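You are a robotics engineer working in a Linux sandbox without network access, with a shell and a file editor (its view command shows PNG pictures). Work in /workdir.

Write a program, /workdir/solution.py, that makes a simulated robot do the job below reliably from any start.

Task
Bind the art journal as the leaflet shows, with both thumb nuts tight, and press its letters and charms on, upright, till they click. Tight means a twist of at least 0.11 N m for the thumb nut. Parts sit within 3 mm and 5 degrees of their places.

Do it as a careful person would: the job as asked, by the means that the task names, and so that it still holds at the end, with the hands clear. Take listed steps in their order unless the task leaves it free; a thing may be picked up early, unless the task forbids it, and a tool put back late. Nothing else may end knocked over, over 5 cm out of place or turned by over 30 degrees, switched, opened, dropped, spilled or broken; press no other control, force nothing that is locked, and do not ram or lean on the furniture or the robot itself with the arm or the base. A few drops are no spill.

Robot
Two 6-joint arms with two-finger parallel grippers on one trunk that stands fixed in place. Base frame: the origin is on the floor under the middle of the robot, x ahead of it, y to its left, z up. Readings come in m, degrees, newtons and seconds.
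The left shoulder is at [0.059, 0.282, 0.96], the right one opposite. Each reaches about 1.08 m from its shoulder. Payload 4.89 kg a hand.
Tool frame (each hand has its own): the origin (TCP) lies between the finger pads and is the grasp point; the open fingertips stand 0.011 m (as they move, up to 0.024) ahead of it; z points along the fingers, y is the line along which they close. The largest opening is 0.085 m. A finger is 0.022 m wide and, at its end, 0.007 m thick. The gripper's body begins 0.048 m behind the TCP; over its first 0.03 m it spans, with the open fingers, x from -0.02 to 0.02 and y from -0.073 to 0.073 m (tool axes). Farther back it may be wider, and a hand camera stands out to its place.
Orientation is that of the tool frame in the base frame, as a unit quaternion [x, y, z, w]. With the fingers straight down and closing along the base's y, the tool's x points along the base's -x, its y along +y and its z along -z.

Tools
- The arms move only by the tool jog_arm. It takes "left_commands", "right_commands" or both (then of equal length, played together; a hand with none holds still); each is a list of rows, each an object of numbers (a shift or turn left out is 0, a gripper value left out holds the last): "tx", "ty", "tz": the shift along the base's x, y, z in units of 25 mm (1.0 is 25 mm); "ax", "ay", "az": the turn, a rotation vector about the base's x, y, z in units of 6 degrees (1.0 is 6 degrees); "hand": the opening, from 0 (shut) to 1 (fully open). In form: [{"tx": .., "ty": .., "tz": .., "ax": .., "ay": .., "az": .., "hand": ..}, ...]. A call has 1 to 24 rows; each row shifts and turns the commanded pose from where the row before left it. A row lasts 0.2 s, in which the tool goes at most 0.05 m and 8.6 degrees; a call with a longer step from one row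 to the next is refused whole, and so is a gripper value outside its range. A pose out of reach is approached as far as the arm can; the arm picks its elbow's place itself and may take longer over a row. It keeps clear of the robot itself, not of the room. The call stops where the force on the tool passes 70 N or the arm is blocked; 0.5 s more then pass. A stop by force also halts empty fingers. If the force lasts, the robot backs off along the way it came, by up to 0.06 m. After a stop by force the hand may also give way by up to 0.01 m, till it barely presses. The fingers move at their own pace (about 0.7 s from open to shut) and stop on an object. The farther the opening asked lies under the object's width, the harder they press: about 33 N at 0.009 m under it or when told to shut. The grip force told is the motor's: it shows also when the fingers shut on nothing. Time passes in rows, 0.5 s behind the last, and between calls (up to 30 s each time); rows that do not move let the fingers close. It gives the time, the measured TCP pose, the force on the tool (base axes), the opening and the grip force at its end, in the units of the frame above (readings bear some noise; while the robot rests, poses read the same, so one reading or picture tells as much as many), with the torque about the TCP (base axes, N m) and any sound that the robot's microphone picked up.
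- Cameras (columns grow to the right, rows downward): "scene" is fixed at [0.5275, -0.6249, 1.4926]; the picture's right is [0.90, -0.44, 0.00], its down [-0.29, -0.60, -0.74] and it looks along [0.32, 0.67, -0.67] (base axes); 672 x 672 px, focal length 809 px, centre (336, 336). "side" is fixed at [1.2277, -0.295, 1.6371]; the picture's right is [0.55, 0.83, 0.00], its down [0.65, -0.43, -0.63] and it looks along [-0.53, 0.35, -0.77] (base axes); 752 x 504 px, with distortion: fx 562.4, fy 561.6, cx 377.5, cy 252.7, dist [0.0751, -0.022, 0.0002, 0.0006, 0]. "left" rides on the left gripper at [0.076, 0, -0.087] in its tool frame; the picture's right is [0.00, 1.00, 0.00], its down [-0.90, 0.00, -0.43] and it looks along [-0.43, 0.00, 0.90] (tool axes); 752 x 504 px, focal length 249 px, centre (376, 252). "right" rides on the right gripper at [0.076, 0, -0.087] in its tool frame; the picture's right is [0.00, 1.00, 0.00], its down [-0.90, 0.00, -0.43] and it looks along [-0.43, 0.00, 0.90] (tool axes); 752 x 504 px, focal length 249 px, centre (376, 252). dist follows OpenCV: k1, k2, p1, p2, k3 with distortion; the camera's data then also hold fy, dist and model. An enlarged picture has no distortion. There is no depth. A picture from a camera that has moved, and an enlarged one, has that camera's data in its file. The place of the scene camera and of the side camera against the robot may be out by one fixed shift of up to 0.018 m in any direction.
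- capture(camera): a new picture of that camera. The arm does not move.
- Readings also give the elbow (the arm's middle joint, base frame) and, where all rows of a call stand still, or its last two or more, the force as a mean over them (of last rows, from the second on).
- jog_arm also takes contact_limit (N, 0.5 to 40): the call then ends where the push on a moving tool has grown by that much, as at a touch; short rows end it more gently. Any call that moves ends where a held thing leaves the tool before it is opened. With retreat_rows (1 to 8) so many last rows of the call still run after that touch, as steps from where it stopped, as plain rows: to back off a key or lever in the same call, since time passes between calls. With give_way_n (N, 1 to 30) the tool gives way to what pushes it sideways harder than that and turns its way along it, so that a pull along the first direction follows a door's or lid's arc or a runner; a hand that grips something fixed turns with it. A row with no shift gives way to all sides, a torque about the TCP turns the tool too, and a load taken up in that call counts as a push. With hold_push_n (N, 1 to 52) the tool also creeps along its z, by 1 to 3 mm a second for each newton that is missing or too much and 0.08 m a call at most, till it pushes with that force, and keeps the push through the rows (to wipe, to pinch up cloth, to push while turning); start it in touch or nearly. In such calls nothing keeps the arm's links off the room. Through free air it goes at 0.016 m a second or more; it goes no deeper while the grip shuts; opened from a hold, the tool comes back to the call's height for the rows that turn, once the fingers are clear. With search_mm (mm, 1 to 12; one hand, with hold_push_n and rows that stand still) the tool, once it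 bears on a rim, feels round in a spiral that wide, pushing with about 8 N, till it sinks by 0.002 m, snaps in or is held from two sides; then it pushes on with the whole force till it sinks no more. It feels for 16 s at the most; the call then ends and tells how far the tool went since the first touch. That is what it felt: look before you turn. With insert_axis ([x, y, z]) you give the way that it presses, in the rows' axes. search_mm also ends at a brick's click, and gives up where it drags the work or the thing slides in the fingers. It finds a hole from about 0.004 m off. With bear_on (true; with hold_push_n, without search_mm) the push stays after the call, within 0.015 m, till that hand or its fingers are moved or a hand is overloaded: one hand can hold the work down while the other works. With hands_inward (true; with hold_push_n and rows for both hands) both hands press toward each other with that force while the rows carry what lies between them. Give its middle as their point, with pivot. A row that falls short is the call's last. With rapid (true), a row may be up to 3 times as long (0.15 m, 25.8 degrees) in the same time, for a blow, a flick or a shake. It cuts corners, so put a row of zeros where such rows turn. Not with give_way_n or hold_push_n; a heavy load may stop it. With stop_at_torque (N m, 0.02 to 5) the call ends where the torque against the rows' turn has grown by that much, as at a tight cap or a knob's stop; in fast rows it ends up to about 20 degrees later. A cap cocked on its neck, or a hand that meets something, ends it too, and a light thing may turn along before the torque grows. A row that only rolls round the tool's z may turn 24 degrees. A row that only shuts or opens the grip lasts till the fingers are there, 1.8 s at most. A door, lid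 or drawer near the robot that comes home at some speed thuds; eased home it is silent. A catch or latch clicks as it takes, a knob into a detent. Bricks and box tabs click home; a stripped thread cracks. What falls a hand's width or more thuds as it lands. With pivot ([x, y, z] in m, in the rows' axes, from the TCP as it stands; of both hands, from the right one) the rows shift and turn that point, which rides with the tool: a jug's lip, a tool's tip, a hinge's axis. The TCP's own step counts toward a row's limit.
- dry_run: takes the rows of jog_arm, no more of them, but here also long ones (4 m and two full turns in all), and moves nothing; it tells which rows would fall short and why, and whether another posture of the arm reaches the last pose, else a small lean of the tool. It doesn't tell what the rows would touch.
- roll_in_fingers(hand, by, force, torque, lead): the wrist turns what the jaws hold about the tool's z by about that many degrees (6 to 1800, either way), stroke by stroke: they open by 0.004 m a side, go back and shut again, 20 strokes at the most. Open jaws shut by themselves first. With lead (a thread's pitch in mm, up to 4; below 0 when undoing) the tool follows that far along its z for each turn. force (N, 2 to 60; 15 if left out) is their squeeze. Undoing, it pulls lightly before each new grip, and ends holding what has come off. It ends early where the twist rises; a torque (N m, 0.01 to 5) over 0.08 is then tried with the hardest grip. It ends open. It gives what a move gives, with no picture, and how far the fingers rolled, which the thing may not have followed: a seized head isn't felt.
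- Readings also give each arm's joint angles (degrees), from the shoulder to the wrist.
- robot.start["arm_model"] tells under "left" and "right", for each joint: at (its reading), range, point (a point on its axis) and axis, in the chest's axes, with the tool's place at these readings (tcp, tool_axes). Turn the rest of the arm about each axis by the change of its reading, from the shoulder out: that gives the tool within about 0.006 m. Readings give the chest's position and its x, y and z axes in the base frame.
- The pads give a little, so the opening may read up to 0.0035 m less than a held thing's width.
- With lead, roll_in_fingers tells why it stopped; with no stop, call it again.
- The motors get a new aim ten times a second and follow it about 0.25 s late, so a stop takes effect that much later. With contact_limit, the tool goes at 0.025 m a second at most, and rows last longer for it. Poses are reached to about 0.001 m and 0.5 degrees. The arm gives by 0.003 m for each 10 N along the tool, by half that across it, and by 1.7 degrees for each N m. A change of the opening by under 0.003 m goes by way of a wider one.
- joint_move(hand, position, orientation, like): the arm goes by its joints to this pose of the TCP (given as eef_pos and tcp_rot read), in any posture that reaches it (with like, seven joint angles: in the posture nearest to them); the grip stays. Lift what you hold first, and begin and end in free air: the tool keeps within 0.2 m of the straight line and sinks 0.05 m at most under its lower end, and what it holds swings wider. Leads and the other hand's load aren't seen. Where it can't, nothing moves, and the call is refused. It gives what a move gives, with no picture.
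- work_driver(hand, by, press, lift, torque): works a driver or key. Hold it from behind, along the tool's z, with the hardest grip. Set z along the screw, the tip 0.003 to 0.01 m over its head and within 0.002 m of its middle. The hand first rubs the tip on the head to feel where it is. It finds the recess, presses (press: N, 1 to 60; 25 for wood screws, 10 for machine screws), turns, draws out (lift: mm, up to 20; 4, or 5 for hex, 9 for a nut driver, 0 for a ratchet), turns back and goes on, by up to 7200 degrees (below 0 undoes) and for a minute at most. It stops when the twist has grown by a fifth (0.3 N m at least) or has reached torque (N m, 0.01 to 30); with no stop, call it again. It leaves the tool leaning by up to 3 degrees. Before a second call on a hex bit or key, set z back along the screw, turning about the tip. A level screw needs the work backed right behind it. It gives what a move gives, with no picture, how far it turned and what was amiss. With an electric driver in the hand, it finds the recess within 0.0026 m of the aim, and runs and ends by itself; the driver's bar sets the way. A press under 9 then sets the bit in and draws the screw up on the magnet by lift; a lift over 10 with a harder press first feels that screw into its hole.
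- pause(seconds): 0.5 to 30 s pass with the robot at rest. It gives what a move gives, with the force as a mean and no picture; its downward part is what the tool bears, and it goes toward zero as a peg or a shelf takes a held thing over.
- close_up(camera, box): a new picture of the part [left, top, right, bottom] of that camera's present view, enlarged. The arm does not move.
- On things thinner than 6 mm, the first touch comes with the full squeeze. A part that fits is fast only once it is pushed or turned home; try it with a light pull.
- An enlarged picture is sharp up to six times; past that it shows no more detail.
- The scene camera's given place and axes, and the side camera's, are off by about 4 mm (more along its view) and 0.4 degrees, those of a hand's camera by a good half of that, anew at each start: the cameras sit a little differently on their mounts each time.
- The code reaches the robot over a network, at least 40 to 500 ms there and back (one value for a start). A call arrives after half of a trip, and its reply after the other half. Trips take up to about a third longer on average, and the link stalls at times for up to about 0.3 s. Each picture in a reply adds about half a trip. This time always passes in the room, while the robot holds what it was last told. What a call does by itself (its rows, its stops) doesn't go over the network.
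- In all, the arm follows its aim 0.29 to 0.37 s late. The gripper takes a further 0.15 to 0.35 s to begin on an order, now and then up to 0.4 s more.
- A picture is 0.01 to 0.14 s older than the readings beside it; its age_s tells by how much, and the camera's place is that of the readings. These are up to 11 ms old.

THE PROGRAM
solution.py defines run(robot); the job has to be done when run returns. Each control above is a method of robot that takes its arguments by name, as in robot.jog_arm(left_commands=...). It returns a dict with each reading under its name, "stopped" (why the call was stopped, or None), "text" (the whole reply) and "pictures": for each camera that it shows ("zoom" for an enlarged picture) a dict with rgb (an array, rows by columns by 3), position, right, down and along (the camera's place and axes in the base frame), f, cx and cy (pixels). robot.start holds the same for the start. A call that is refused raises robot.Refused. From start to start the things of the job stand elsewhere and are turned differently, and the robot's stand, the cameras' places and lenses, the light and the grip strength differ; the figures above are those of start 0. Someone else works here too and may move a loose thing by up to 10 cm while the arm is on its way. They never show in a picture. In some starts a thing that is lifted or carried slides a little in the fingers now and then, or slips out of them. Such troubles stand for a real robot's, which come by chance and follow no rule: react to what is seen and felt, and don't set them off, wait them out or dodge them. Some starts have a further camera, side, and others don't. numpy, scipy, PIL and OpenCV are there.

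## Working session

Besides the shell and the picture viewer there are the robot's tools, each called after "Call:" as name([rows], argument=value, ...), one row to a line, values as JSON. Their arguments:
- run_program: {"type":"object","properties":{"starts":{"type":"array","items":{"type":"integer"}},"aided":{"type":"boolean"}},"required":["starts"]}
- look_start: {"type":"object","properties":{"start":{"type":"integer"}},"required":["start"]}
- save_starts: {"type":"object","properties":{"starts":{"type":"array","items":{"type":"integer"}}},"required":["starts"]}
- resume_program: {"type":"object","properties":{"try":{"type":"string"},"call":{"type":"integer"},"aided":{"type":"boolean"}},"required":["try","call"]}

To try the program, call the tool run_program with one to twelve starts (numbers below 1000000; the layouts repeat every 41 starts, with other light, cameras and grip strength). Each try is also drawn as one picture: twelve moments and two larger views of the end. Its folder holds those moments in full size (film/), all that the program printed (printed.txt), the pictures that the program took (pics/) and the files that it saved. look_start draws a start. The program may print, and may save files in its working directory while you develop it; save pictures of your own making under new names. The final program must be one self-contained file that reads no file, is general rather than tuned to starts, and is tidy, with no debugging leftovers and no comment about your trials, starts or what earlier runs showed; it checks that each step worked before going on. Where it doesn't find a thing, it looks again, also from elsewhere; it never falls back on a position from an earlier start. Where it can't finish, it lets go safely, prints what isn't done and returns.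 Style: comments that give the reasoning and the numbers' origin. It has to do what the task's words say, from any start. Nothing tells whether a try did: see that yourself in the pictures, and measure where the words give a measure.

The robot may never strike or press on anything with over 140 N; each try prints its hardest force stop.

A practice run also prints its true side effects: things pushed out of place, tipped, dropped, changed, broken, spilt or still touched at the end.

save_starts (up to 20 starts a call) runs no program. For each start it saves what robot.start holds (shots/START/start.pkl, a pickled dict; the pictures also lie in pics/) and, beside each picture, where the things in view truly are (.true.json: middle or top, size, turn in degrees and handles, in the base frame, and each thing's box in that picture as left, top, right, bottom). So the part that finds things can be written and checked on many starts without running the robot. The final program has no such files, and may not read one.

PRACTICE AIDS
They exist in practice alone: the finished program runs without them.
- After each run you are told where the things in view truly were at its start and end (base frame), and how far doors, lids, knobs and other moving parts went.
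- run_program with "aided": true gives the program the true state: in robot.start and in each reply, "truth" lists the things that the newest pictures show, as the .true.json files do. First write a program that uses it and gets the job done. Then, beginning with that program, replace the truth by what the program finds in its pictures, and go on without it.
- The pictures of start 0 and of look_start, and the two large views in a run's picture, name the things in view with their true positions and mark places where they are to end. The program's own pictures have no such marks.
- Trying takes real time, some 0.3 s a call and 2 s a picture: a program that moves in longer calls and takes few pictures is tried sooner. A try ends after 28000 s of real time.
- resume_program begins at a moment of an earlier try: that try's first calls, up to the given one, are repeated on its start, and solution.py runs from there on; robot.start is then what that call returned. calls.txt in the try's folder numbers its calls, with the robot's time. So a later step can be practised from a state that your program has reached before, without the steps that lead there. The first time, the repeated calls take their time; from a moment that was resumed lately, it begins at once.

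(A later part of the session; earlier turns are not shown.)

```bash
cd /workdir && cat src/10_core.py src/20_arm.py src/30_calib.py
```

```text
import functools
import itertools
import math

import cv2
import numpy as np
from scipy.optimize import linear_sum_assignment
from scipy.sparse import coo_matrix
from scipy.sparse.csgraph import connected_components
from scipy.spatial.transform import Rotation

MM = 0.001
EX, EY, EZ = np.eye(3)


class Trouble(Exception):
    """A step has failed in a way that trying it again will not mend."""


class Mishap(Exception):
    """A try has gone wrong near a point; after a new look there it can be
    made again."""

    def __init__(self, text, point):
        super().__init__(text)
        self.point = point


# ======================================================================
# Geometry
# ======================================================================

def unit(v):
    v = np.asarray(v, float)
    return v / np.maximum(np.linalg.norm(v, axis=-1, keepdims=True), 1e-12)


def turn(axis, degrees):
    """The rotation matrix for a turn about an axis."""
    return cv2.Rodrigues(unit(axis) * math.radians(degrees))[0]


def rotvec(matrix):
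    return Rotation.from_matrix(matrix).as_rotvec()


def angle_between(a, b):
    return math.degrees(math.acos(np.clip(unit(a) @ unit(b), -1, 1)))


def wrapped(degrees, period=360):
    return (degrees + period / 2) % period - period / 2


def least_turn(a, b):
    """The smallest rotation that takes the direction a to b."""
    return turn(np.cross(a, b), angle_between(a, b))


def ball(middle, radius):
    """Some points on a ball."""
    return middle + radius * unit([way for way in itertools.product((-1, 0, 1), repeat=3) if any(way)])


class Pose:
    """A rigid frame: its origin p and the matrix R of its axes."""

    def __init__(self, p=(0, 0, 0), R=np.eye(3)):
        self.p, self.R = np.array(p, float), np.array(R, float)

    def __matmul__(self, other):
        return Pose(self(other.p), self.R @ other.R)

    def __call__(self, points):
        return np.asarray(points, float) @ self.R.T + self.p

    def local(self, points):
        return (np.asarray(points, float) - self.p) @ self.R

    def inverse(self):
        return Pose(-self.p @ self.R, self.R.T)

    def shifted(self, by):
        return Pose(self.p + by, self.R)

    def nudged(self, step):
        """Shifted by step[:3] and turned by step[3:], in its own axes."""
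        return self @ Pose(step[:3], cv2.Rodrigues(np.array(step[3:], float))[0])

    def offset_from(self, other):
        """The step with which other.nudged gives this pose."""
        return np.r_[other.local(self.p), rotvec(other.R.T @ self.R)]

    @property
    def tilt(self):
        return angle_between(self.R[:, 2], EZ)

    @property
    def yaw(self):
        level = least_turn(self.R[:, 2], EZ) @ self.R
        return math.degrees(math.atan2(level[1, 0], level[0, 0]))


# Fingers straight down, closing along y, the camera on the robot's side.
DOWN = np.diag([-1.0, 1.0, -1.0])


def hand_axes(yaw=0.0, pitch=0.0):
    """Tool axes: the fingers raised forward by pitch, then turned by yaw."""
    return turn(EZ, yaw) @ turn(EY, -pitch) @ DOWN


def lean_and_yaw(axes):
    """Splits tool axes into a turn about the vertical and a lean after it."""
    lean = least_turn(-EZ, axes[:, 2])
    return rotvec(lean), Pose(R=lean.T @ axes @ DOWN).yaw


# ======================================================================
# Pictures
# ======================================================================

# The hand camera as the robot's description gives it: its place and axes in
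# the tool frame, and its picture.
CAMERA = Pose([0.076, 0, -0.087], turn(EY, -25.45) @ turn(EZ, 90))
PICTURE_SIZE = np.array([752, 504])
FOCAL_LENGTH = 249.0


class View:
    """A picture and the pose of the camera that took it."""

    def __init__(self, picture):
        self.rgb = np.ascontiguousarray(picture["rgb"])
        self.f = picture["f"]
        # The given centre counts from the picture's edge, indices count from
        # the first pixel's middle.
        self.centre = np.array([picture["cx"], picture["cy"]]) - 0.5
        axes = np.array([picture[k] for k in ("right", "down", "along")]).T
        self.stated = Pose(picture["position"], Rotation.from_matrix(axes).as_matrix())
        self.pose = self.stated
        self.smooth = cv2.GaussianBlur(self.rgb, (0, 0), 0.7)
        # The arm that bore the camera, its tool's pose, and each hand that
        # may show in the picture, as its pose and its opening.
        self.arm, self.tool, self.hands = None, None, []

    def project(self, points):
        local = self.pose.local(points)
        return local[..., :2] / np.maximum(local[..., 2:], 1e-3) * self.f + self.centre

    def rays(self, pixels):
        flat = (np.asarray(pixels, float) - self.centre) / self.f
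        flat = np.concatenate([flat, np.ones(flat.shape[:-1] + (1,))], axis=-1)
        return unit(flat @ self.pose.R.T)

    def on_level(self, pixels, z):
        """Where the pixels' rays meet the height z."""
        rays = self.rays(pixels)
        return self.pose.p + rays * (z - self.pose.p[2]) / rays[..., 2:]

    def holds(self, pixels, margin=1):
        size = np.array(self.rgb.shape[1::-1])
        return np.all((pixels >= margin) & (pixels <= size - 1 - margin), axis=-1)


def sample(image, pixels):
    """The image's values at fractional pixels, in any array shape."""
    flat = np.asarray(pixels, np.float32).reshape(-1, 2)
    count = len(flat)
    # remap takes maps of at most 32767 a side, so fold the list into rows.
    width = min(max(count, 1), 1024)
    flat = np.resize(flat, (-(-max(count, 1) // width), width, 2))
    values = cv2.remap(image, flat, None, cv2.INTER_LINEAR, borderMode=cv2.BORDER_REPLICATE)
    return values.reshape((-1,) + image.shape[2:])[:count].reshape(
        np.shape(pixels)[:-1] + image.shape[2:])


def meeting_point(origins, rays):
    """The point nearest to some rays, and how far the worst one misses it."""
    across = np.eye(3) - rays[:, :, None] * rays[:, None, :]
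    point = np.linalg.lstsq(across.sum(0), np.einsum("nij,nj->i", across, origins), rcond=None)[0]
    miss = np.einsum("nij,nj->ni", across, point - origins)
    return point, np.linalg.norm(miss, axis=1).max()
# ======================================================================
# The arms
# ======================================================================

FULL_OPENING = 0.085
ROW_SHIFT, ROW_TURN = 0.025, 6.0     # the units of jog_arm's rows
MOST_ROWS = 24


def fingertip(opening):
    """How far the fingertips stand ahead of the TCP. They swing on 57 mm
    links; the numbers fit the stated 11 mm (open) and 24 mm (shut)."""
    return math.sqrt(0.05715 ** 2 - (opening / 2 - 0.0049) ** 2) - 0.0328


class Arm:
    """One arm with its gripper and camera."""

    def __init__(self, crew, name):
        self.crew, self.robot, self.name = crew, crew.robot, name
        self.side = 1 if name == "left" else -1
        model = self.robot.start["arm_model"][name]
        joints = np.array(model["point"]) + self.robot.start["chest position"]
        across = unit(model["axis"][1])

        def length(a, b):
            return np.linalg.norm(np.cross(joints[a] - joints[b], across))

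        self.shoulder = joints[0]
        self.upper, self.fore = length(1, 3), length(3, 4)
        self.link = np.linalg.norm((joints[6] - joints[5])[:2])
        self.inset = abs((joints[5] - joints[0]) @ across)
        self.hand = self.link + np.linalg.norm(np.array(model["tcp"]) - model["point"][6])
        self.limits = np.array(model["range"])
        # The camera's mount is known to some millimetres until calibrated.
        self.mount = CAMERA
        self.stated_mounts = []
        # The part in the fingers, with its pose in the tool frame.
        self.load = None

    # ---- readings ----------------------------------------------------

    def reading(self, key):
        return self.crew.readings[f"{self.name}_{key}"]

    @property
    def other(self):
        return self.crew.right if self is self.crew.left else self.crew.left

    @property
    def pose(self):
        return Pose(self.reading("eef_pos"), Rotation.from_quat(self.reading("tcp_rot")).as_matrix())

    @property
    def opening(self):
        return self.reading("gripper_width")

    def spheres(self, *openings):
        """The hand at these openings, with its load, in the tool frame."""
        spheres = [hand_spheres(o) for o in {round(o / MM) for o in openings or (self.opening,)}]
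        return np.vstack(spheres + ([self.load.spheres()] if self.load else []))

    def boxes(self):
        """Roughly, the room that the hand and its wrist take up."""
        return [Box(self.pose @ Pose(np.array(middle) * MM), np.array(size) * MM, "hand")
                for middle, size in (((0, 0, -25), (44, 146, 100)), ((18, 0, -200), (180, 130, 250)))]

    # ---- reach -------------------------------------------------------

    def slack(self, tool):
        """How much farther (m) the arm could stretch at this pose; below
        zero if the pose is out of reach in the elbow-up posture."""
        wrist = tool.p - self.hand * tool.R[:, 2] - self.shoulder
        distance = math.hypot(wrist[0], wrist[1])
        if distance < 2 * self.inset:
            return -1.0
        heading = math.atan2(wrist[1], wrist[0]) + self.side * math.asin(self.inset / distance)
        ahead = np.array([math.cos(heading), math.sin(heading), 0])
        forward, downward = tool.R[:, 2] @ ahead, -tool.R[2, 2]
        if math.hypot(forward, downward) < 0.4:
            return -1.0     # near the wrist's singularity
        pitch = math.atan2(forward, downward)
        out = wrist @ ahead - self.link * math.cos(pitch)
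        up = wrist[2] - self.link * math.sin(pitch)
        span = math.hypot(out, up)
        slack = self.upper + self.fore - span
        if slack <= 0:
            return slack
        elbow = math.acos((span ** 2 - self.upper ** 2 - self.fore ** 2) / (2 * self.upper * self.fore))
        shoulder = math.atan2(out, up) - math.atan2(
            self.fore * math.sin(elbow), self.upper + self.fore * math.cos(elbow))
        link = ahead * math.cos(pitch) + EZ * math.sin(pitch)
        roll = math.atan2(link @ tool.R[:, 1], -link @ tool.R[:, 0])
        angles = np.degrees([shoulder, elbow, shoulder + elbow + pitch, roll])
        limits = self.limits[[1, 3, 4, 6]]
        if np.any(angles < limits[:, 0] + 3) or np.any(angles > limits[:, 1] - 3):
            return -1.0
        return slack

    def unwound(self, tool):
        """The pose's lean and yaw, the yaw counted as the wrist can roll."""
        lean, yaw = lean_and_yaw(tool.R)
        wrist = tool.p - self.hand * tool.R[:, 2] - self.shoulder
        heading = math.degrees(math.atan2(wrist[1], wrist[0]) + self.side * math.asin(
            min(1.0, self.inset / math.hypot(wrist[0], wrist[1]))))
        return lean, heading + wrapped(yaw - heading)

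    # ---- moving ------------------------------------------------------

    def jog(self, rows, **options):
        """Plays rows; tells whether they ran to their end."""
        for first in range(0, len(rows), MOST_ROWS):
            chunk = {f"{self.name}_commands": rows[first:first + MOST_ROWS]}
            stopped = self.crew.note(self.robot.jog_arm(**chunk, **options))["stopped"]
            if self.load and (self.opening < 0.8 * MM or "left the tool" in (stopped or "")):
                load, self.load = self.load, None
                raise Mishap(f"the {load.kind.name} slipped out of the fingers", (self.pose @ load.pose).p)
            if stopped:
                return False
        return True

    def rows_through(self, poses, step, turn_step=8.0):
        """Rows for straight lines through the poses."""
        rows, last = [], self.pose
        for goal in poses:
            (lean0, yaw0), (lean1, yaw1) = self.unwound(last), self.unwound(goal)
            swing = math.hypot(yaw1 - yaw0, math.degrees(np.linalg.norm(lean1 - lean0)))
            count = max(1, math.ceil(max(np.linalg.norm(goal.p - last.p) / step, 1.05 * swing / turn_step)))
            shift, axes = (goal.p - last.p) / count / ROW_SHIFT, last.R
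            for part in np.arange(1, count + 1) / count:
                lean = cv2.Rodrigues(lean0 + part * (lean1 - lean0))[0]
                then = lean @ hand_axes(yaw0 + part * (yaw1 - yaw0))
                spin = np.degrees(rotvec(then @ axes.T)) / ROW_TURN
                rows.append(dict(zip(("tx", "ty", "tz", "ax", "ay", "az"), np.r_[shift, spin].tolist())))
                axes = then
            last = goal
        return rows

    def move(self, *poses, step=0.04, opening=None, limit=None, rest=0):
        """Moves through the poses; with limit (N), only until a touch. Tells
        whether it got there. Giving way at 30 N spares the work if anything
        is in the way, and such calls land truer than plain ones."""
        goal, here = poses[-1], self.pose
        # The arm's aim moves in whole millimetres.
        goal = Pose(here.p + np.round((goal.p - here.p) / MM) * MM, goal.R)
        rows = self.rows_through(poses[:-1] + (goal,), step) + [{} for _ in range(rest)]
        if opening is not None:
            rows[0]["hand"] = opening / FULL_OPENING
        options = {"give_way_n": 30}
        if limit:
            options["contact_limit"] = limit
        return self.jog(rows, **options)

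    def grip(self, opening):
        self.jog([{"hand": opening / FULL_OPENING}, {}])

    def release(self, opening):
        self.load = None
        self.grip(opening)

    # ---- seeing ------------------------------------------------------

    def look(self, points):
        """An enlarged picture that takes in the points."""
        local = (self.pose @ self.mount).local(points)
        pixels = local[:, :2] / np.maximum(local[:, 2:], 0.01) * FOCAL_LENGTH + PICTURE_SIZE / 2
        low, high = (np.clip(corner, 0, PICTURE_SIZE) for corner in (pixels.min(0), pixels.max(0)))
        half = PICTURE_SIZE / 2 * np.clip(((high - low) / PICTURE_SIZE).max(), 1 / 6, 1 / 1.25)
        middle = np.clip((low + high) / 2, half, PICTURE_SIZE - half)
        box = np.round(np.r_[middle - half, middle + half]).astype(int).tolist()
        view = View(self.robot.close_up(camera=self.name, box=box)["pictures"]["zoom"])
        # The tool's position reads truer than the camera's, and the camera's
        # axes finer than the tool's, so each gives its better half.
        self.stated_mounts.append(self.pose.R.T @ view.stated.R)
        stated = Rotation.from_matrix(self.stated_mounts).mean().as_matrix()
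        view.arm, view.tool = self, Pose(self.pose.p, view.stated.R @ stated.T)
        view.pose = view.tool @ self.mount
        view.hands = [(arm.pose, arm.opening) for arm in (self, self.other)]
        return view


class Crew:
    """Both arms, and the newest readings."""

    def __init__(self, robot):
        self.robot, self.readings = robot, robot.start
        self.sounds = []
        self.left, self.right = Arm(self, "left"), Arm(self, "right")

    def note(self, reply):
        self.readings = reply
        self.sounds.append(str(reply.get("heard", "")))
        return reply
# ======================================================================
# Calibrating the hand cameras
# ======================================================================

def feature_tracks(views):
    """Features found again in three or more views. Gives, for each sighting,
    its view's number, its ray in camera axes and its feature's number."""
    sift = cv2.SIFT_create(1800, contrastThreshold=0.02, enable_precise_upscale=True)
    owner, rays, marks = [], [], []
    for number, view in enumerate(views):
        points, found = sift.detectAndCompute(cv2.cvtColor(view.rgb, cv2.COLOR_RGB2GRAY), None)
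        marks.append(found if len(points) > 2 else np.zeros((0, 128), np.float32))
        owner += [number] * len(marks[-1])
        rays += [view.rays(point.pt) for point in points[:len(marks[-1])]]
    owner, rays = np.array(owner, int), np.reshape(rays, (-1, 3))
    first = np.searchsorted(owner, np.arange(len(views)))
    origins = np.array([view.pose.p for view in views])[owner]
    links = []
    # Views that look at places far apart share nothing.
    targets = [view.pose([0, 0, 0.3]) for view in views]
    for a, b in itertools.combinations(np.unique(owner), 2):
        if np.linalg.norm(targets[a] - targets[b]) > 0.27:
            continue
        for best, second in cv2.BFMatcher().knnMatch(marks[a], marks[b], k=2):
            if best.distance < 0.8 * second.distance:
                i, j = first[a] + best.queryIdx, first[b] + best.trainIdx
                # Even with the mount as stated, true rays pass within some mm.
                if abs(unit(np.cross(rays[i], rays[j])) @ (origins[i] - origins[j])) < 7 * MM:
                    links.append((i, j))
    graph = coo_matrix((np.ones(len(links)), np.reshape(links, (-1, 2)).T), shape=(len(owner),) * 2)
    group = connected_components(graph, directed=False)[1]
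    kept = []
    for label in np.flatnonzero(np.bincount(group) >= 3):
        members = np.flatnonzero(group == label)
        point, miss = meeting_point(origins[members], rays[members])
        # Nearer than 0.14 m is the gripper itself.
        if (len(set(owner[members])) == len(members) and miss < 7 * MM
                and np.linalg.norm(point - origins[members], axis=1).min() > 0.14):
            kept += [(member, label) for member in members]
    members, labels = np.reshape(kept, (-1, 2)).astype(int).T
    axes = np.array([view.pose.R for view in views])[owner[members]]
    return (owner[members], np.einsum("nji,nj->ni", axes, rays[members]),
            np.unique(labels, return_inverse=True)[1])


def calibrate(views):
    """Finds the cameras' true mounts: those for which the rays to the same
    features, seen from differently turned poses, meet. Tells whether the
    pictures were enough for it."""
    owner, rays, feature = feature_tracks(views)
    arms = list(dict.fromkeys(view.arm for view in views))
    if min(sum(views[k].arm is arm for k in owner) for arm in arms) < 100:
        return False
    # A mount is stated to be off by some 2 mm and a quarter of a degree, and
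    # each view's position reading by 0.15 mm.
    spread = np.r_[([3 * MM] * 3 + [math.radians(0.3)] * 3) * len(arms), [0.15 * MM] * 3 * len(views)]
    weight = np.ones(len(owner))
    gather = coo_matrix((weight, (feature, np.arange(len(owner))))).tocsr()

    def mounts(step):
        return {arm: arm.mount.nudged(step[6 * k:6 * k + 6]) for k, arm in enumerate(arms)}

    def misses(step):
        """How far (mm) each ray passes its feature's best point."""
        mount = mounts(step)
        poses = [view.tool @ mount[view.arm] for view in views]
        origins = (np.array([pose.p for pose in poses]) + step[6 * len(arms):].reshape(-1, 3))[owner, :, None]
        along = np.einsum("nij,nj->ni", np.array([pose.R for pose in poses])[owner], rays)
        across = np.eye(3) - along[:, :, None] * along[:, None, :]
        weighted = across * weight[:, None, None]
        points = np.linalg.solve((gather @ weighted.reshape(-1, 9)).reshape(-1, 3, 3),
                                 (gather @ (weighted @ origins)[..., 0])[..., None])
        return (across @ (points[feature] - origins))[..., 0] / MM

    step = np.zeros(len(spread))
    for scale in (2.0, 1.0, 0.5, 0.3, 0.2, 0.15, 0.15, 0.15):
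        now = misses(step)
        weight = 1 / (1 + (now ** 2).sum(1) / scale ** 2)
        now, trust = misses(step), np.sqrt(weight)[:, None] / 0.2
        slopes = np.array([((misses(step + 0.01 * nudge) - now) * trust).ravel() / 0.01 for nudge in np.diag(spread)])
        step -= spread * np.linalg.solve(slopes @ slopes.T + np.eye(len(step)), slopes @ (now * trust).ravel() + step / spread)
    if np.median(np.linalg.norm(misses(step), axis=1)) > 0.4:
        return False
    for arm, mount in mounts(step).items():
        arm.mount = mount
    for view in views:
        view.pose = view.tool @ view.arm.mount
    return True
```

```bash
cd /workdir && cat src/35_shapes.py src/40_bench.py
```

```text
# ======================================================================
# Solids: what hides things and what the hand must keep clear of
# ======================================================================

class Box:
    def __init__(self, pose, size, name=""):
        self.pose, self.half, self.name = pose, np.asarray(size, float) / 2, name

    def distance(self, points):
        over = np.abs(self.pose.local(points)) - self.half
        return np.linalg.norm(np.maximum(over, 0), axis=-1) + np.minimum(over.max(-1), 0)

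    def met_at(self, eye, ways):
        """How far along each way from the eye the box is met, as a multiple
        of that way; infinite where it is missed."""
        start, ways = self.pose.local(eye), np.asarray(ways) @ self.pose.R
        ways = np.where(np.abs(ways) < 1e-9, 1e-9, ways)
        half = self.half - 0.2 * MM
        a, b = (-half - start) / ways, (half - start) / ways
        enter, leave = np.minimum(a, b).max(-1), np.maximum(a, b).min(-1)
        return np.where((enter < leave) & (leave > 0), enter, np.inf)

    def hides(self, eye, points, short=0.7 * MM):
        """Whether the line of sight meets the box before it nears the point."""
        return self.met_at(eye, points - eye) < 1 - short / np.linalg.norm(points - eye, axis=-1)


@functools.lru_cache(maxsize=None)
def hand_spheres(opening_mm):
    """The hand as spheres (x, y, z, radius) in the tool frame, measured in
    pictures that the other hand took of it."""
    half, tip = opening_mm / 2, fingertip(opening_mm * MM) / MM
    bend = 0.8 * (1 - opening_mm / 85)
    knuckle = (30.6 + 31.5 * math.cos(bend) + 3.8 * math.sin(bend),
               -83 + 31.5 * math.sin(bend) - 3.8 * math.cos(bend))
    joint = (half + 25.6, tip - 50)
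    links = [  # from (y, z), to (y, z), half width in x, radius
        ((half + 3.5, tip - 3.5), (half + 3.5, tip - 35), 11, 3.5),      # pad
        ((half + 0.5, tip - 0.5), (half + 6.5, tip - 0.5), 11, 0.5),     # its end
        ((half + 9.5, tip - 10), (half + 9.5, tip - 38), 9, 4),          # its back
        ((half + 8, tip - 44), joint, 13.5, 6),
        ((half + 8, tip - 44), (12.7, -77), 19.5, 6),
        (joint, knuckle, 13.5, 7)]
    spheres = []
    for start, end, width, radius in links:
        gap = max(1.3 * radius, 3)
        for y, z in np.linspace(start, end, math.ceil(math.dist(start, end) / gap) + 1):
            for x in np.linspace(radius - width, width - radius, math.ceil(2 * (width - radius) / gap) + 1):
                spheres += [(x, y, z, radius), (x, -y, z, radius)]
    spheres += [(0, y, -68, 20) for y in (-18, 0, 18)]                   # palm
    spheres += [(0, 0, z, 43) for z in range(-112, -300, -25)]           # body, wrist
    spheres += [(-47, 0, -97, 22), (-47, 0, -120, 22)]                   # connector
    spheres += [(86, 0, -99, 22), (58, 0, -113, 12)]                     # camera
    return np.array(spheres) * MM


def clearance(spheres, poses, solids):
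    """The least gap, up to 0.03 m, between the spheres, taken at each pose,
    and the solids."""
    centres = np.array([pose(spheres[:, :3]) for pose in poses])
    middles = centres.mean(0)
    spread = np.linalg.norm(centres - middles, axis=-1).max(0) + spheres[:, 3]
    gaps = np.full(len(poses), 0.03)
    for solid in solids:
        near = solid.distance(middles) < spread + 0.03
        if near.any():
            gaps = np.minimum(gaps, (solid.distance(centres[:, near]) - spheres[near, 3]).min(-1))
    return gaps


def hands_met_at(view, ways):
    """As Box.met_at, for the hands that stood in the view."""
    nearest = np.full(np.shape(ways)[:-1], np.inf)
    lengths = np.linalg.norm(ways, axis=-1)
    for tool, opening in view.hands:
        spheres = hand_spheres(round(opening / MM))
        centres, radii = tool(spheres[:, :3]) - view.pose.p, spheres[:, 3] + 0.7 * MM
        keep = np.linalg.norm(centres, axis=1) > radii + 25 * MM      # not the camera itself
        along = (ways / lengths[..., None]).astype(np.float32) @ centres[keep].T.astype(np.float32)
        inside = (radii ** 2 - (centres ** 2).sum(1))[keep].astype(np.float32) + along ** 2
        met = np.where((inside > 0) & (along > 0), along - np.sqrt(np.abs(inside)), np.inf)
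        nearest = np.minimum(nearest, met.min(-1) / lengths)
    return nearest


def in_sight(view, points, solids=()):
    seen = view.holds(view.project(points), 3) & (hands_met_at(view, points - view.pose.p) > 1)
    for solid in solids:
        seen &= ~solid.hides(view.pose.p, points)
    return seen


# ======================================================================
# Fitting a known shape to the edges in pictures
# ======================================================================

def rectangle(x, y):
    return np.array([(x, y), (-x, y), (-x, -y), (x, -y)]) / 2


def ellipse(x, y, count=40):
    angles = np.arange(count) * 2 * math.pi / count
    return np.c_[x * np.cos(angles), y * np.sin(angles)] / 2


class Edges:
    """Points on a shape's edges. Each has its edge's direction, the normals
    of the two faces that meet there, and whether the edge shows as a crease
    or only as the outline. All lengths are given in mm."""

    def __init__(self):
        self.table = np.zeros((0, 13))

    def add(self, rows):
        self.table = np.vstack([self.table, np.reshape(rows, (-1, 13))])

    def line(self, start, end, face_a, face_b, crease, spacing):
        start, end = np.array(start, float), np.array(end, float)
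        count = max(1, round(np.linalg.norm(end - start) / spacing))
        self.add([np.r_[(start + part * (end - start)) * MM, unit(end - start), face_a, face_b, crease]
                  for part in (np.arange(count) + 0.5) / count])

    def prism(self, outline, low, high, spacing, creases=True):
        corners = len(outline)
        sides = [np.append(unit((outline[(k + 1) % corners] - outline[k])[::-1] * (1, -1)), 0)
                 for k in range(corners)]
        for k, side in enumerate(sides):
            a, b = outline[k], outline[(k + 1) % corners]
            self.line((*a, high), (*b, high), EZ, side, creases, spacing)
            self.line((*a, low), (*b, low), -EZ, side, creases, spacing)
            self.line((*a, low), (*a, high), sides[k - 1], side, creases and corners == 4, spacing)
        return self

    def rim(self, outline, z, face=EZ, spacing=np.inf):
        """A closed line that is drawn on, or cut into, a face."""
        for a, b in zip(outline, np.roll(outline, -1, axis=0)):
            self.line((*a, z), (*b, z), face, face, True, spacing)
        return self

    def facing(self, eye):
        """The points and directions that show from an eye in the shape's frame."""
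        sight = unit(eye - self.table[:, :3])
        a, b = ((sight * self.table[:, k:k + 3]).sum(1) for k in (6, 9))
        shows = ((a > 0) != (b > 0)) | ((np.minimum(a, b) > 0.2) & (self.table[:, 12] > 0))
        return self.table[shows, :3], self.table[shows, 3:6]


def edge_evidence(view, points, directions, reach):
    """Looks across each projected edge, as far as reach (m), for the sharpest
    change of colour. Gives the pixels, the normals, pixels per metre, how far
    off (m) the change lies and how plain it is, from 0 to 1."""
    pixels = view.project(points)
    tangent = unit(view.project(points + directions * 0.1 * MM) - pixels)
    normal = tangent[:, ::-1] * (1, -1)
    scale = view.f / view.pose.local(points)[:, 2]
    span = max(2.0, reach * np.median(scale))
    stride = max(0.5, span / 14)
    steps = np.arange(-math.ceil(span / stride) - 2, math.ceil(span / stride) + 3) * stride
    line = pixels[:, None] + normal[:, None] * steps[:, None]
    ahead, behind = (sample(view.smooth, line + side * tangent[:, None] * max(1.0, stride)).astype(np.float32)
                     for side in (1, -1))
    profile = (ahead + behind) / 2
    # Contrast counts relative to the brightness, and a change along the edge
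    # tells of some other line that merely crosses this one.
    level = 40 + profile.mean((1, 2))[:, None]
    across = np.linalg.norm(profile[:, 2:] - profile[:, :-2], axis=2) / level / min(1.0, 2 * stride)
    sideways = np.linalg.norm(ahead - behind, axis=2)[:, 1:-1] / level
    strength = np.maximum(across - 0.5 * sideways, 0)
    inner = strength[:, 1:-1]
    peaks = (inner >= strength[:, :-2]) & (inner >= strength[:, 2:])
    best = np.argmax(np.sqrt(inner) * peaks * np.exp(-0.7 * (steps[2:-2] / span) ** 2), axis=1)
    row = np.arange(len(points))
    before, peak, after = (across[row, best + k] for k in range(3))
    shift = np.clip(0.5 * (after - before) / np.maximum(2 * peak - before - after, 1e-6), -1, 1)
    plain = np.clip((inner[row, best] - 0.025) / 0.075, 0, 1) * peaks[row, best]
    return pixels, normal, scale, (steps[2:-2][best] + shift * stride) / scale, plain


class Fit:
    """A shape's pose, the share of its visible edges that the pictures bear
    out, and how many edge points showed."""

    def __init__(self, pose, support=0.0, count=0):
        self.pose, self.support, self.count = pose, support, count


def fit_edges(edges, pose, views, reaches=(3, 2, 1.2, 0.7), leeway=None, solids=(), frame=Pose()):
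    """Moves the shape till its edges lie on those in the views; the solids
    may hide some of it. Leeway says how far (mm and degrees) it may be from
    the given pose, along and about the axes of a frame that rides on it."""
    start = pose
    leeway = np.array((10, 10, 10, 20, 20, 20) if leeway is None else leeway, float)
    in_frame = np.block([[frame.R.T, frame.R.T @ np.cross(np.eye(3), frame.p).T], [np.zeros((3, 3)), frame.R.T]])
    prior = in_frame.T @ np.diag(np.r_[leeway[:3] * MM, np.radians(leeway[3:])] ** -2) @ in_frame
    for reach in np.array(reaches) * MM:
        slopes, offsets, plain, grain = [], [], [], []
        for view in views:
            local, directions = edges.facing(pose.local(view.pose.p))
            seen = in_sight(view, pose(local), solids)
            if seen.sum() < 5:
                continue
            local, points = local[seen], pose(local[seen])
            pixels, normal, scale, offset, clear = edge_evidence(view, points, directions[seen] @ pose.R.T, reach)
            # The way, in the shape's axes, in which a point moves across its edge.
            slant = -((pixels - view.centre) / view.f * normal).sum(1)
            way = np.c_[normal, slant] @ view.pose.R.T @ pose.R
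            slopes.append(np.c_[way, np.cross(local, way)])
            offsets.append(offset)
            plain.append(clear)
            grain.append(1 / scale)
        if not slopes:
            return Fit(pose)
        slopes, offsets, plain, grain = map(np.concatenate, (slopes, offsets, plain, grain))
        drift, step = pose.offset_from(start), np.zeros(6)
        # Neighbouring points share their errors, so each counts for little.
        noise = 0.3 * MM + grain
        for width in reach * np.array([0.7, 0.5, 0.35, 0.25]):
            weight = plain / (1 + ((offsets - slopes @ step) / np.maximum(width, 0.5 * grain)) ** 2) ** 2 / noise ** 2
            normal_matrix = slopes.T @ (slopes * weight[:, None]) + prior
            step = np.linalg.solve(normal_matrix, slopes.T @ (weight * offsets) - prior @ drift)
        pose = pose.nudged(step)
    near = np.abs(offsets - slopes @ step) < 0.2 * MM + 0.7 * grain
    return Fit(pose, float(np.mean(plain * near)), len(plain))


def plan_view(view, frame, x_range, y_range, pixel):
    """The picture redrawn on the frame's x-y plane (rows along x, columns
    along y), and the point that each new pixel shows."""
    xs, ys = (np.arange(low, high, pixel) for low, high in (x_range, y_range))
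    points = frame(np.stack([*np.meshgrid(xs, ys, indexing="ij"), np.zeros((len(xs), len(ys)))], axis=-1))
    pixels = view.project(points)
    image = sample(view.rgb, pixels)
    image[~view.holds(pixels)] = 0
    return image, points
# ======================================================================
# The bench: the mat with its jig, rack and rails, and the leaflet
# ======================================================================
# All sizes are in mm, measured in calibrated pictures. The bench frame has
# its origin on the mat under the journal's middle; x points to the journal's
# head and y to its spine.

PAGE_SIZE = np.array([150, 108])
POSTS = np.array([(-40, 44), (40, 44)])
POST_TIP = 83.5
BACK_COVER_TOP = 34.0
TABLE_TOP = -9.0
TABLE_FRONT = -126.0
MAT_SIZE = np.array([208, 820])
SLOTS = -159.0 - 45 * np.arange(6)
LEAFLET_FOOT, LEAFLET_LEAN = 114.5, 16.0

JIG_EDGES = Edges().prism(rectangle(*PAGE_SIZE), 30, BACK_COVER_TOP, 4, creases=False)
JIG_EDGES.prism(rectangle(160, 118), 0, 30, 6, creases=False)
for post in POSTS:
    JIG_EDGES.prism(ellipse(5, 5, 16) + post, 38, 72, 1.5, creases=False)


class Bench:
    """Where the bench stands, and the solids that stand on it now."""

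    def __init__(self, frame):
        self.frame = frame
        self.stack_top = BACK_COVER_TOP     # the face of the last sheet bound
        self.on_top = []                    # boxes of what lies on that face
        self.loose = []                     # parts in known places, yet to be fitted
        self.fitted = []
        self.failed_grasps = []
        self.rack_unseen = True

    def at(self, x, y, z):
        return self.frame(np.array([x, y, z]) * MM)

    def place_of(self, point):
        return self.frame.local(point) / MM

    def box(self, x, y, z, name):
        """A box from its three ranges."""
        ranges = np.array([x, y, z], float) * MM
        return Box(self.frame @ Pose(ranges.mean(1)), ranges[:, 1] - ranges[:, 0], name)

    def ground(self):
        return [self.box((TABLE_FRONT, 600), (-450, 1000), (-45, TABLE_TOP), "table"),
                self.box(*np.outer(MAT_SIZE / 2, (-1, 1)), (-20, 0), "mat")]

    def jig(self):
        return [self.box((-80, 80), (-59, 59), (0, 30), "jig"),
                self.box((-75, 75), (-54, 54), (30, self.stack_top), "stack")] + [
            self.box((x - 2.5, x + 2.5), (y - 2.5, y + 2.5), (30, POST_TIP), "post") for x, y in POSTS] + self.on_top

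    def fixtures(self):
        lean = turn(EY, LEAFLET_LEAN)
        leaflet = self.frame @ Pose(np.array([LEAFLET_FOOT, -35, TABLE_TOP]) * MM, lean) @ Pose([0.03, 0, 0.145])
        solids = [Box(leaflet, [0.06, 0.425, 0.30], "leaflet")]
        solids += [self.box((-100, 100), (y - 4, y + 4), (0, 8), "rail") for y in (265, 385)]
        solids += [self.box((x - 4, x + 4), (92, 120), (0, 8), "rest") for x in (-60, 60)]
        solids += [self.box((-62, 62), (y - 7, y + 9), (0, 24), "slot") for y in SLOTS]
        if self.rack_unseen:
            solids += [self.box((-75, 75), (y - 3, y + 6), (0, 108), "sheet") for y in SLOTS]
        return solids + self.jig()

    def solids(self, *without):
        return self.ground() + self.fixtures() + [box for part in self.loose if part not in without for box in part.boxes()]

    def lying(self, kind):
        return [part for part in self.loose if part.kind is kind]

    def missing(self, kind):
        """How many parts of the kind are in no known place."""
        return kind.count - sum(part.kind is kind for part in self.loose + self.fitted)

    def level(self, x, y, z, yaw=0):
        """A level pose at this place."""
        return Pose(self.at(x, y, z), self.frame.R @ turn(EZ, yaw))

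    def spots(self):
        """Points at which a part's middle may be: just over some surface."""
        ranges = np.arange(TABLE_FRONT, 170, 5), np.arange(-450, 600, 5), np.arange(-6, 96, 6)
        spots = self.frame(np.stack(np.meshgrid(*ranges), -1).reshape(-1, 3) * MM)
        gaps = {solid: solid.distance(spots) for solid in self.ground() + self.fixtures()}
        bearing = [gaps[solid] for solid in gaps if solid.name in ("table", "mat", "stack")]
        return spots[(np.min(list(gaps.values()), axis=0) > MM) & (np.min(bearing, axis=0) < 22 * MM)]


def spot_jig(view):
    """Finds the black back cover in its light wooden frame. Gives the bench
    frame, to within a centimetre or two, or None."""
    pixel = 2.5
    # Patches (x, y, length, width) that must be dark, and that must be light.
    dark = [(x, y, 40, 30) for x in (-48, 0, 48) for y in (-32, 0)] + [(0, 32, 130, 30)]
    light = [(x, y, 5, 50) for x in (-78, 78) for y in (-25, 25)]
    light += [(x, y, 70, 5) for x in (-35, 35) for y in (-57, 57)]
    shown = np.stack(np.meshgrid(*(np.arange(0, n, 4) for n in view.rgb.shape[1::-1])), axis=-1)
    fingers = np.isfinite(hands_met_at(view, view.rays(shown))).astype(np.uint8)
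    fingers = cv2.dilate(cv2.resize(fingers, view.rgb.shape[1::-1]), np.ones((25, 25)))
    best = (0.15, None)
    for height, yaw in itertools.product(np.arange(0.72, view.pose.p[2] - 0.22, 0.02), range(-24, 25, 6)):
        plane = Pose([view.pose.p[0] + 0.3, view.pose.p[1], height], turn(EZ, yaw))
        image, points = plan_view(view, plane, (-0.3, 0.35), (-0.4, 0.4), pixel * MM)
        pixels = view.project(points)
        level = np.log(image[..., 0].astype(np.float32) + 20)
        level[~view.holds(pixels) | (sample(fingers, pixels) > 0)] = np.log(np.median(view.rgb) + 20)

        def means(image, patches):
            blurred = {size: cv2.blur(image, (round(size[1] / pixel), round(size[0] / pixel)))
                       for size in {patch[2:] for patch in patches}}
            return [np.roll(blurred[patch[2:]], (-round(patch[0] / pixel), -round(patch[1] / pixel)), (0, 1))
                    for patch in patches]

        match = np.min(means(cv2.dilate(level, None), light), axis=0) - np.max(means(level, dark), axis=0)
        spot = np.unravel_index(np.argmax(match), match.shape)
        if match[spot] > best[0]:
            best = match[spot], Pose(points[spot] - EZ * BACK_COVER_TOP * MM, plane.R)
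    return best[1]


def fit_jig(frame, views):
    """The bench frame, from the jig's outline and its posts."""
    leeway = (30, 30, 30, 0.01, 0.01, 10)
    frame = fit_edges(JIG_EDGES, frame, views, (16, 12, 8, 6, 4, 3), leeway).pose
    # The block hides its own far edges; it is taken smaller to spare the near ones.
    core = Bench(frame).box((-77, 77), (-56, 56), (0, 27), "jig")
    return fit_edges(JIG_EDGES, frame, views, (2, 1.5, 1, 0.7, 0.7), leeway, [core])
```

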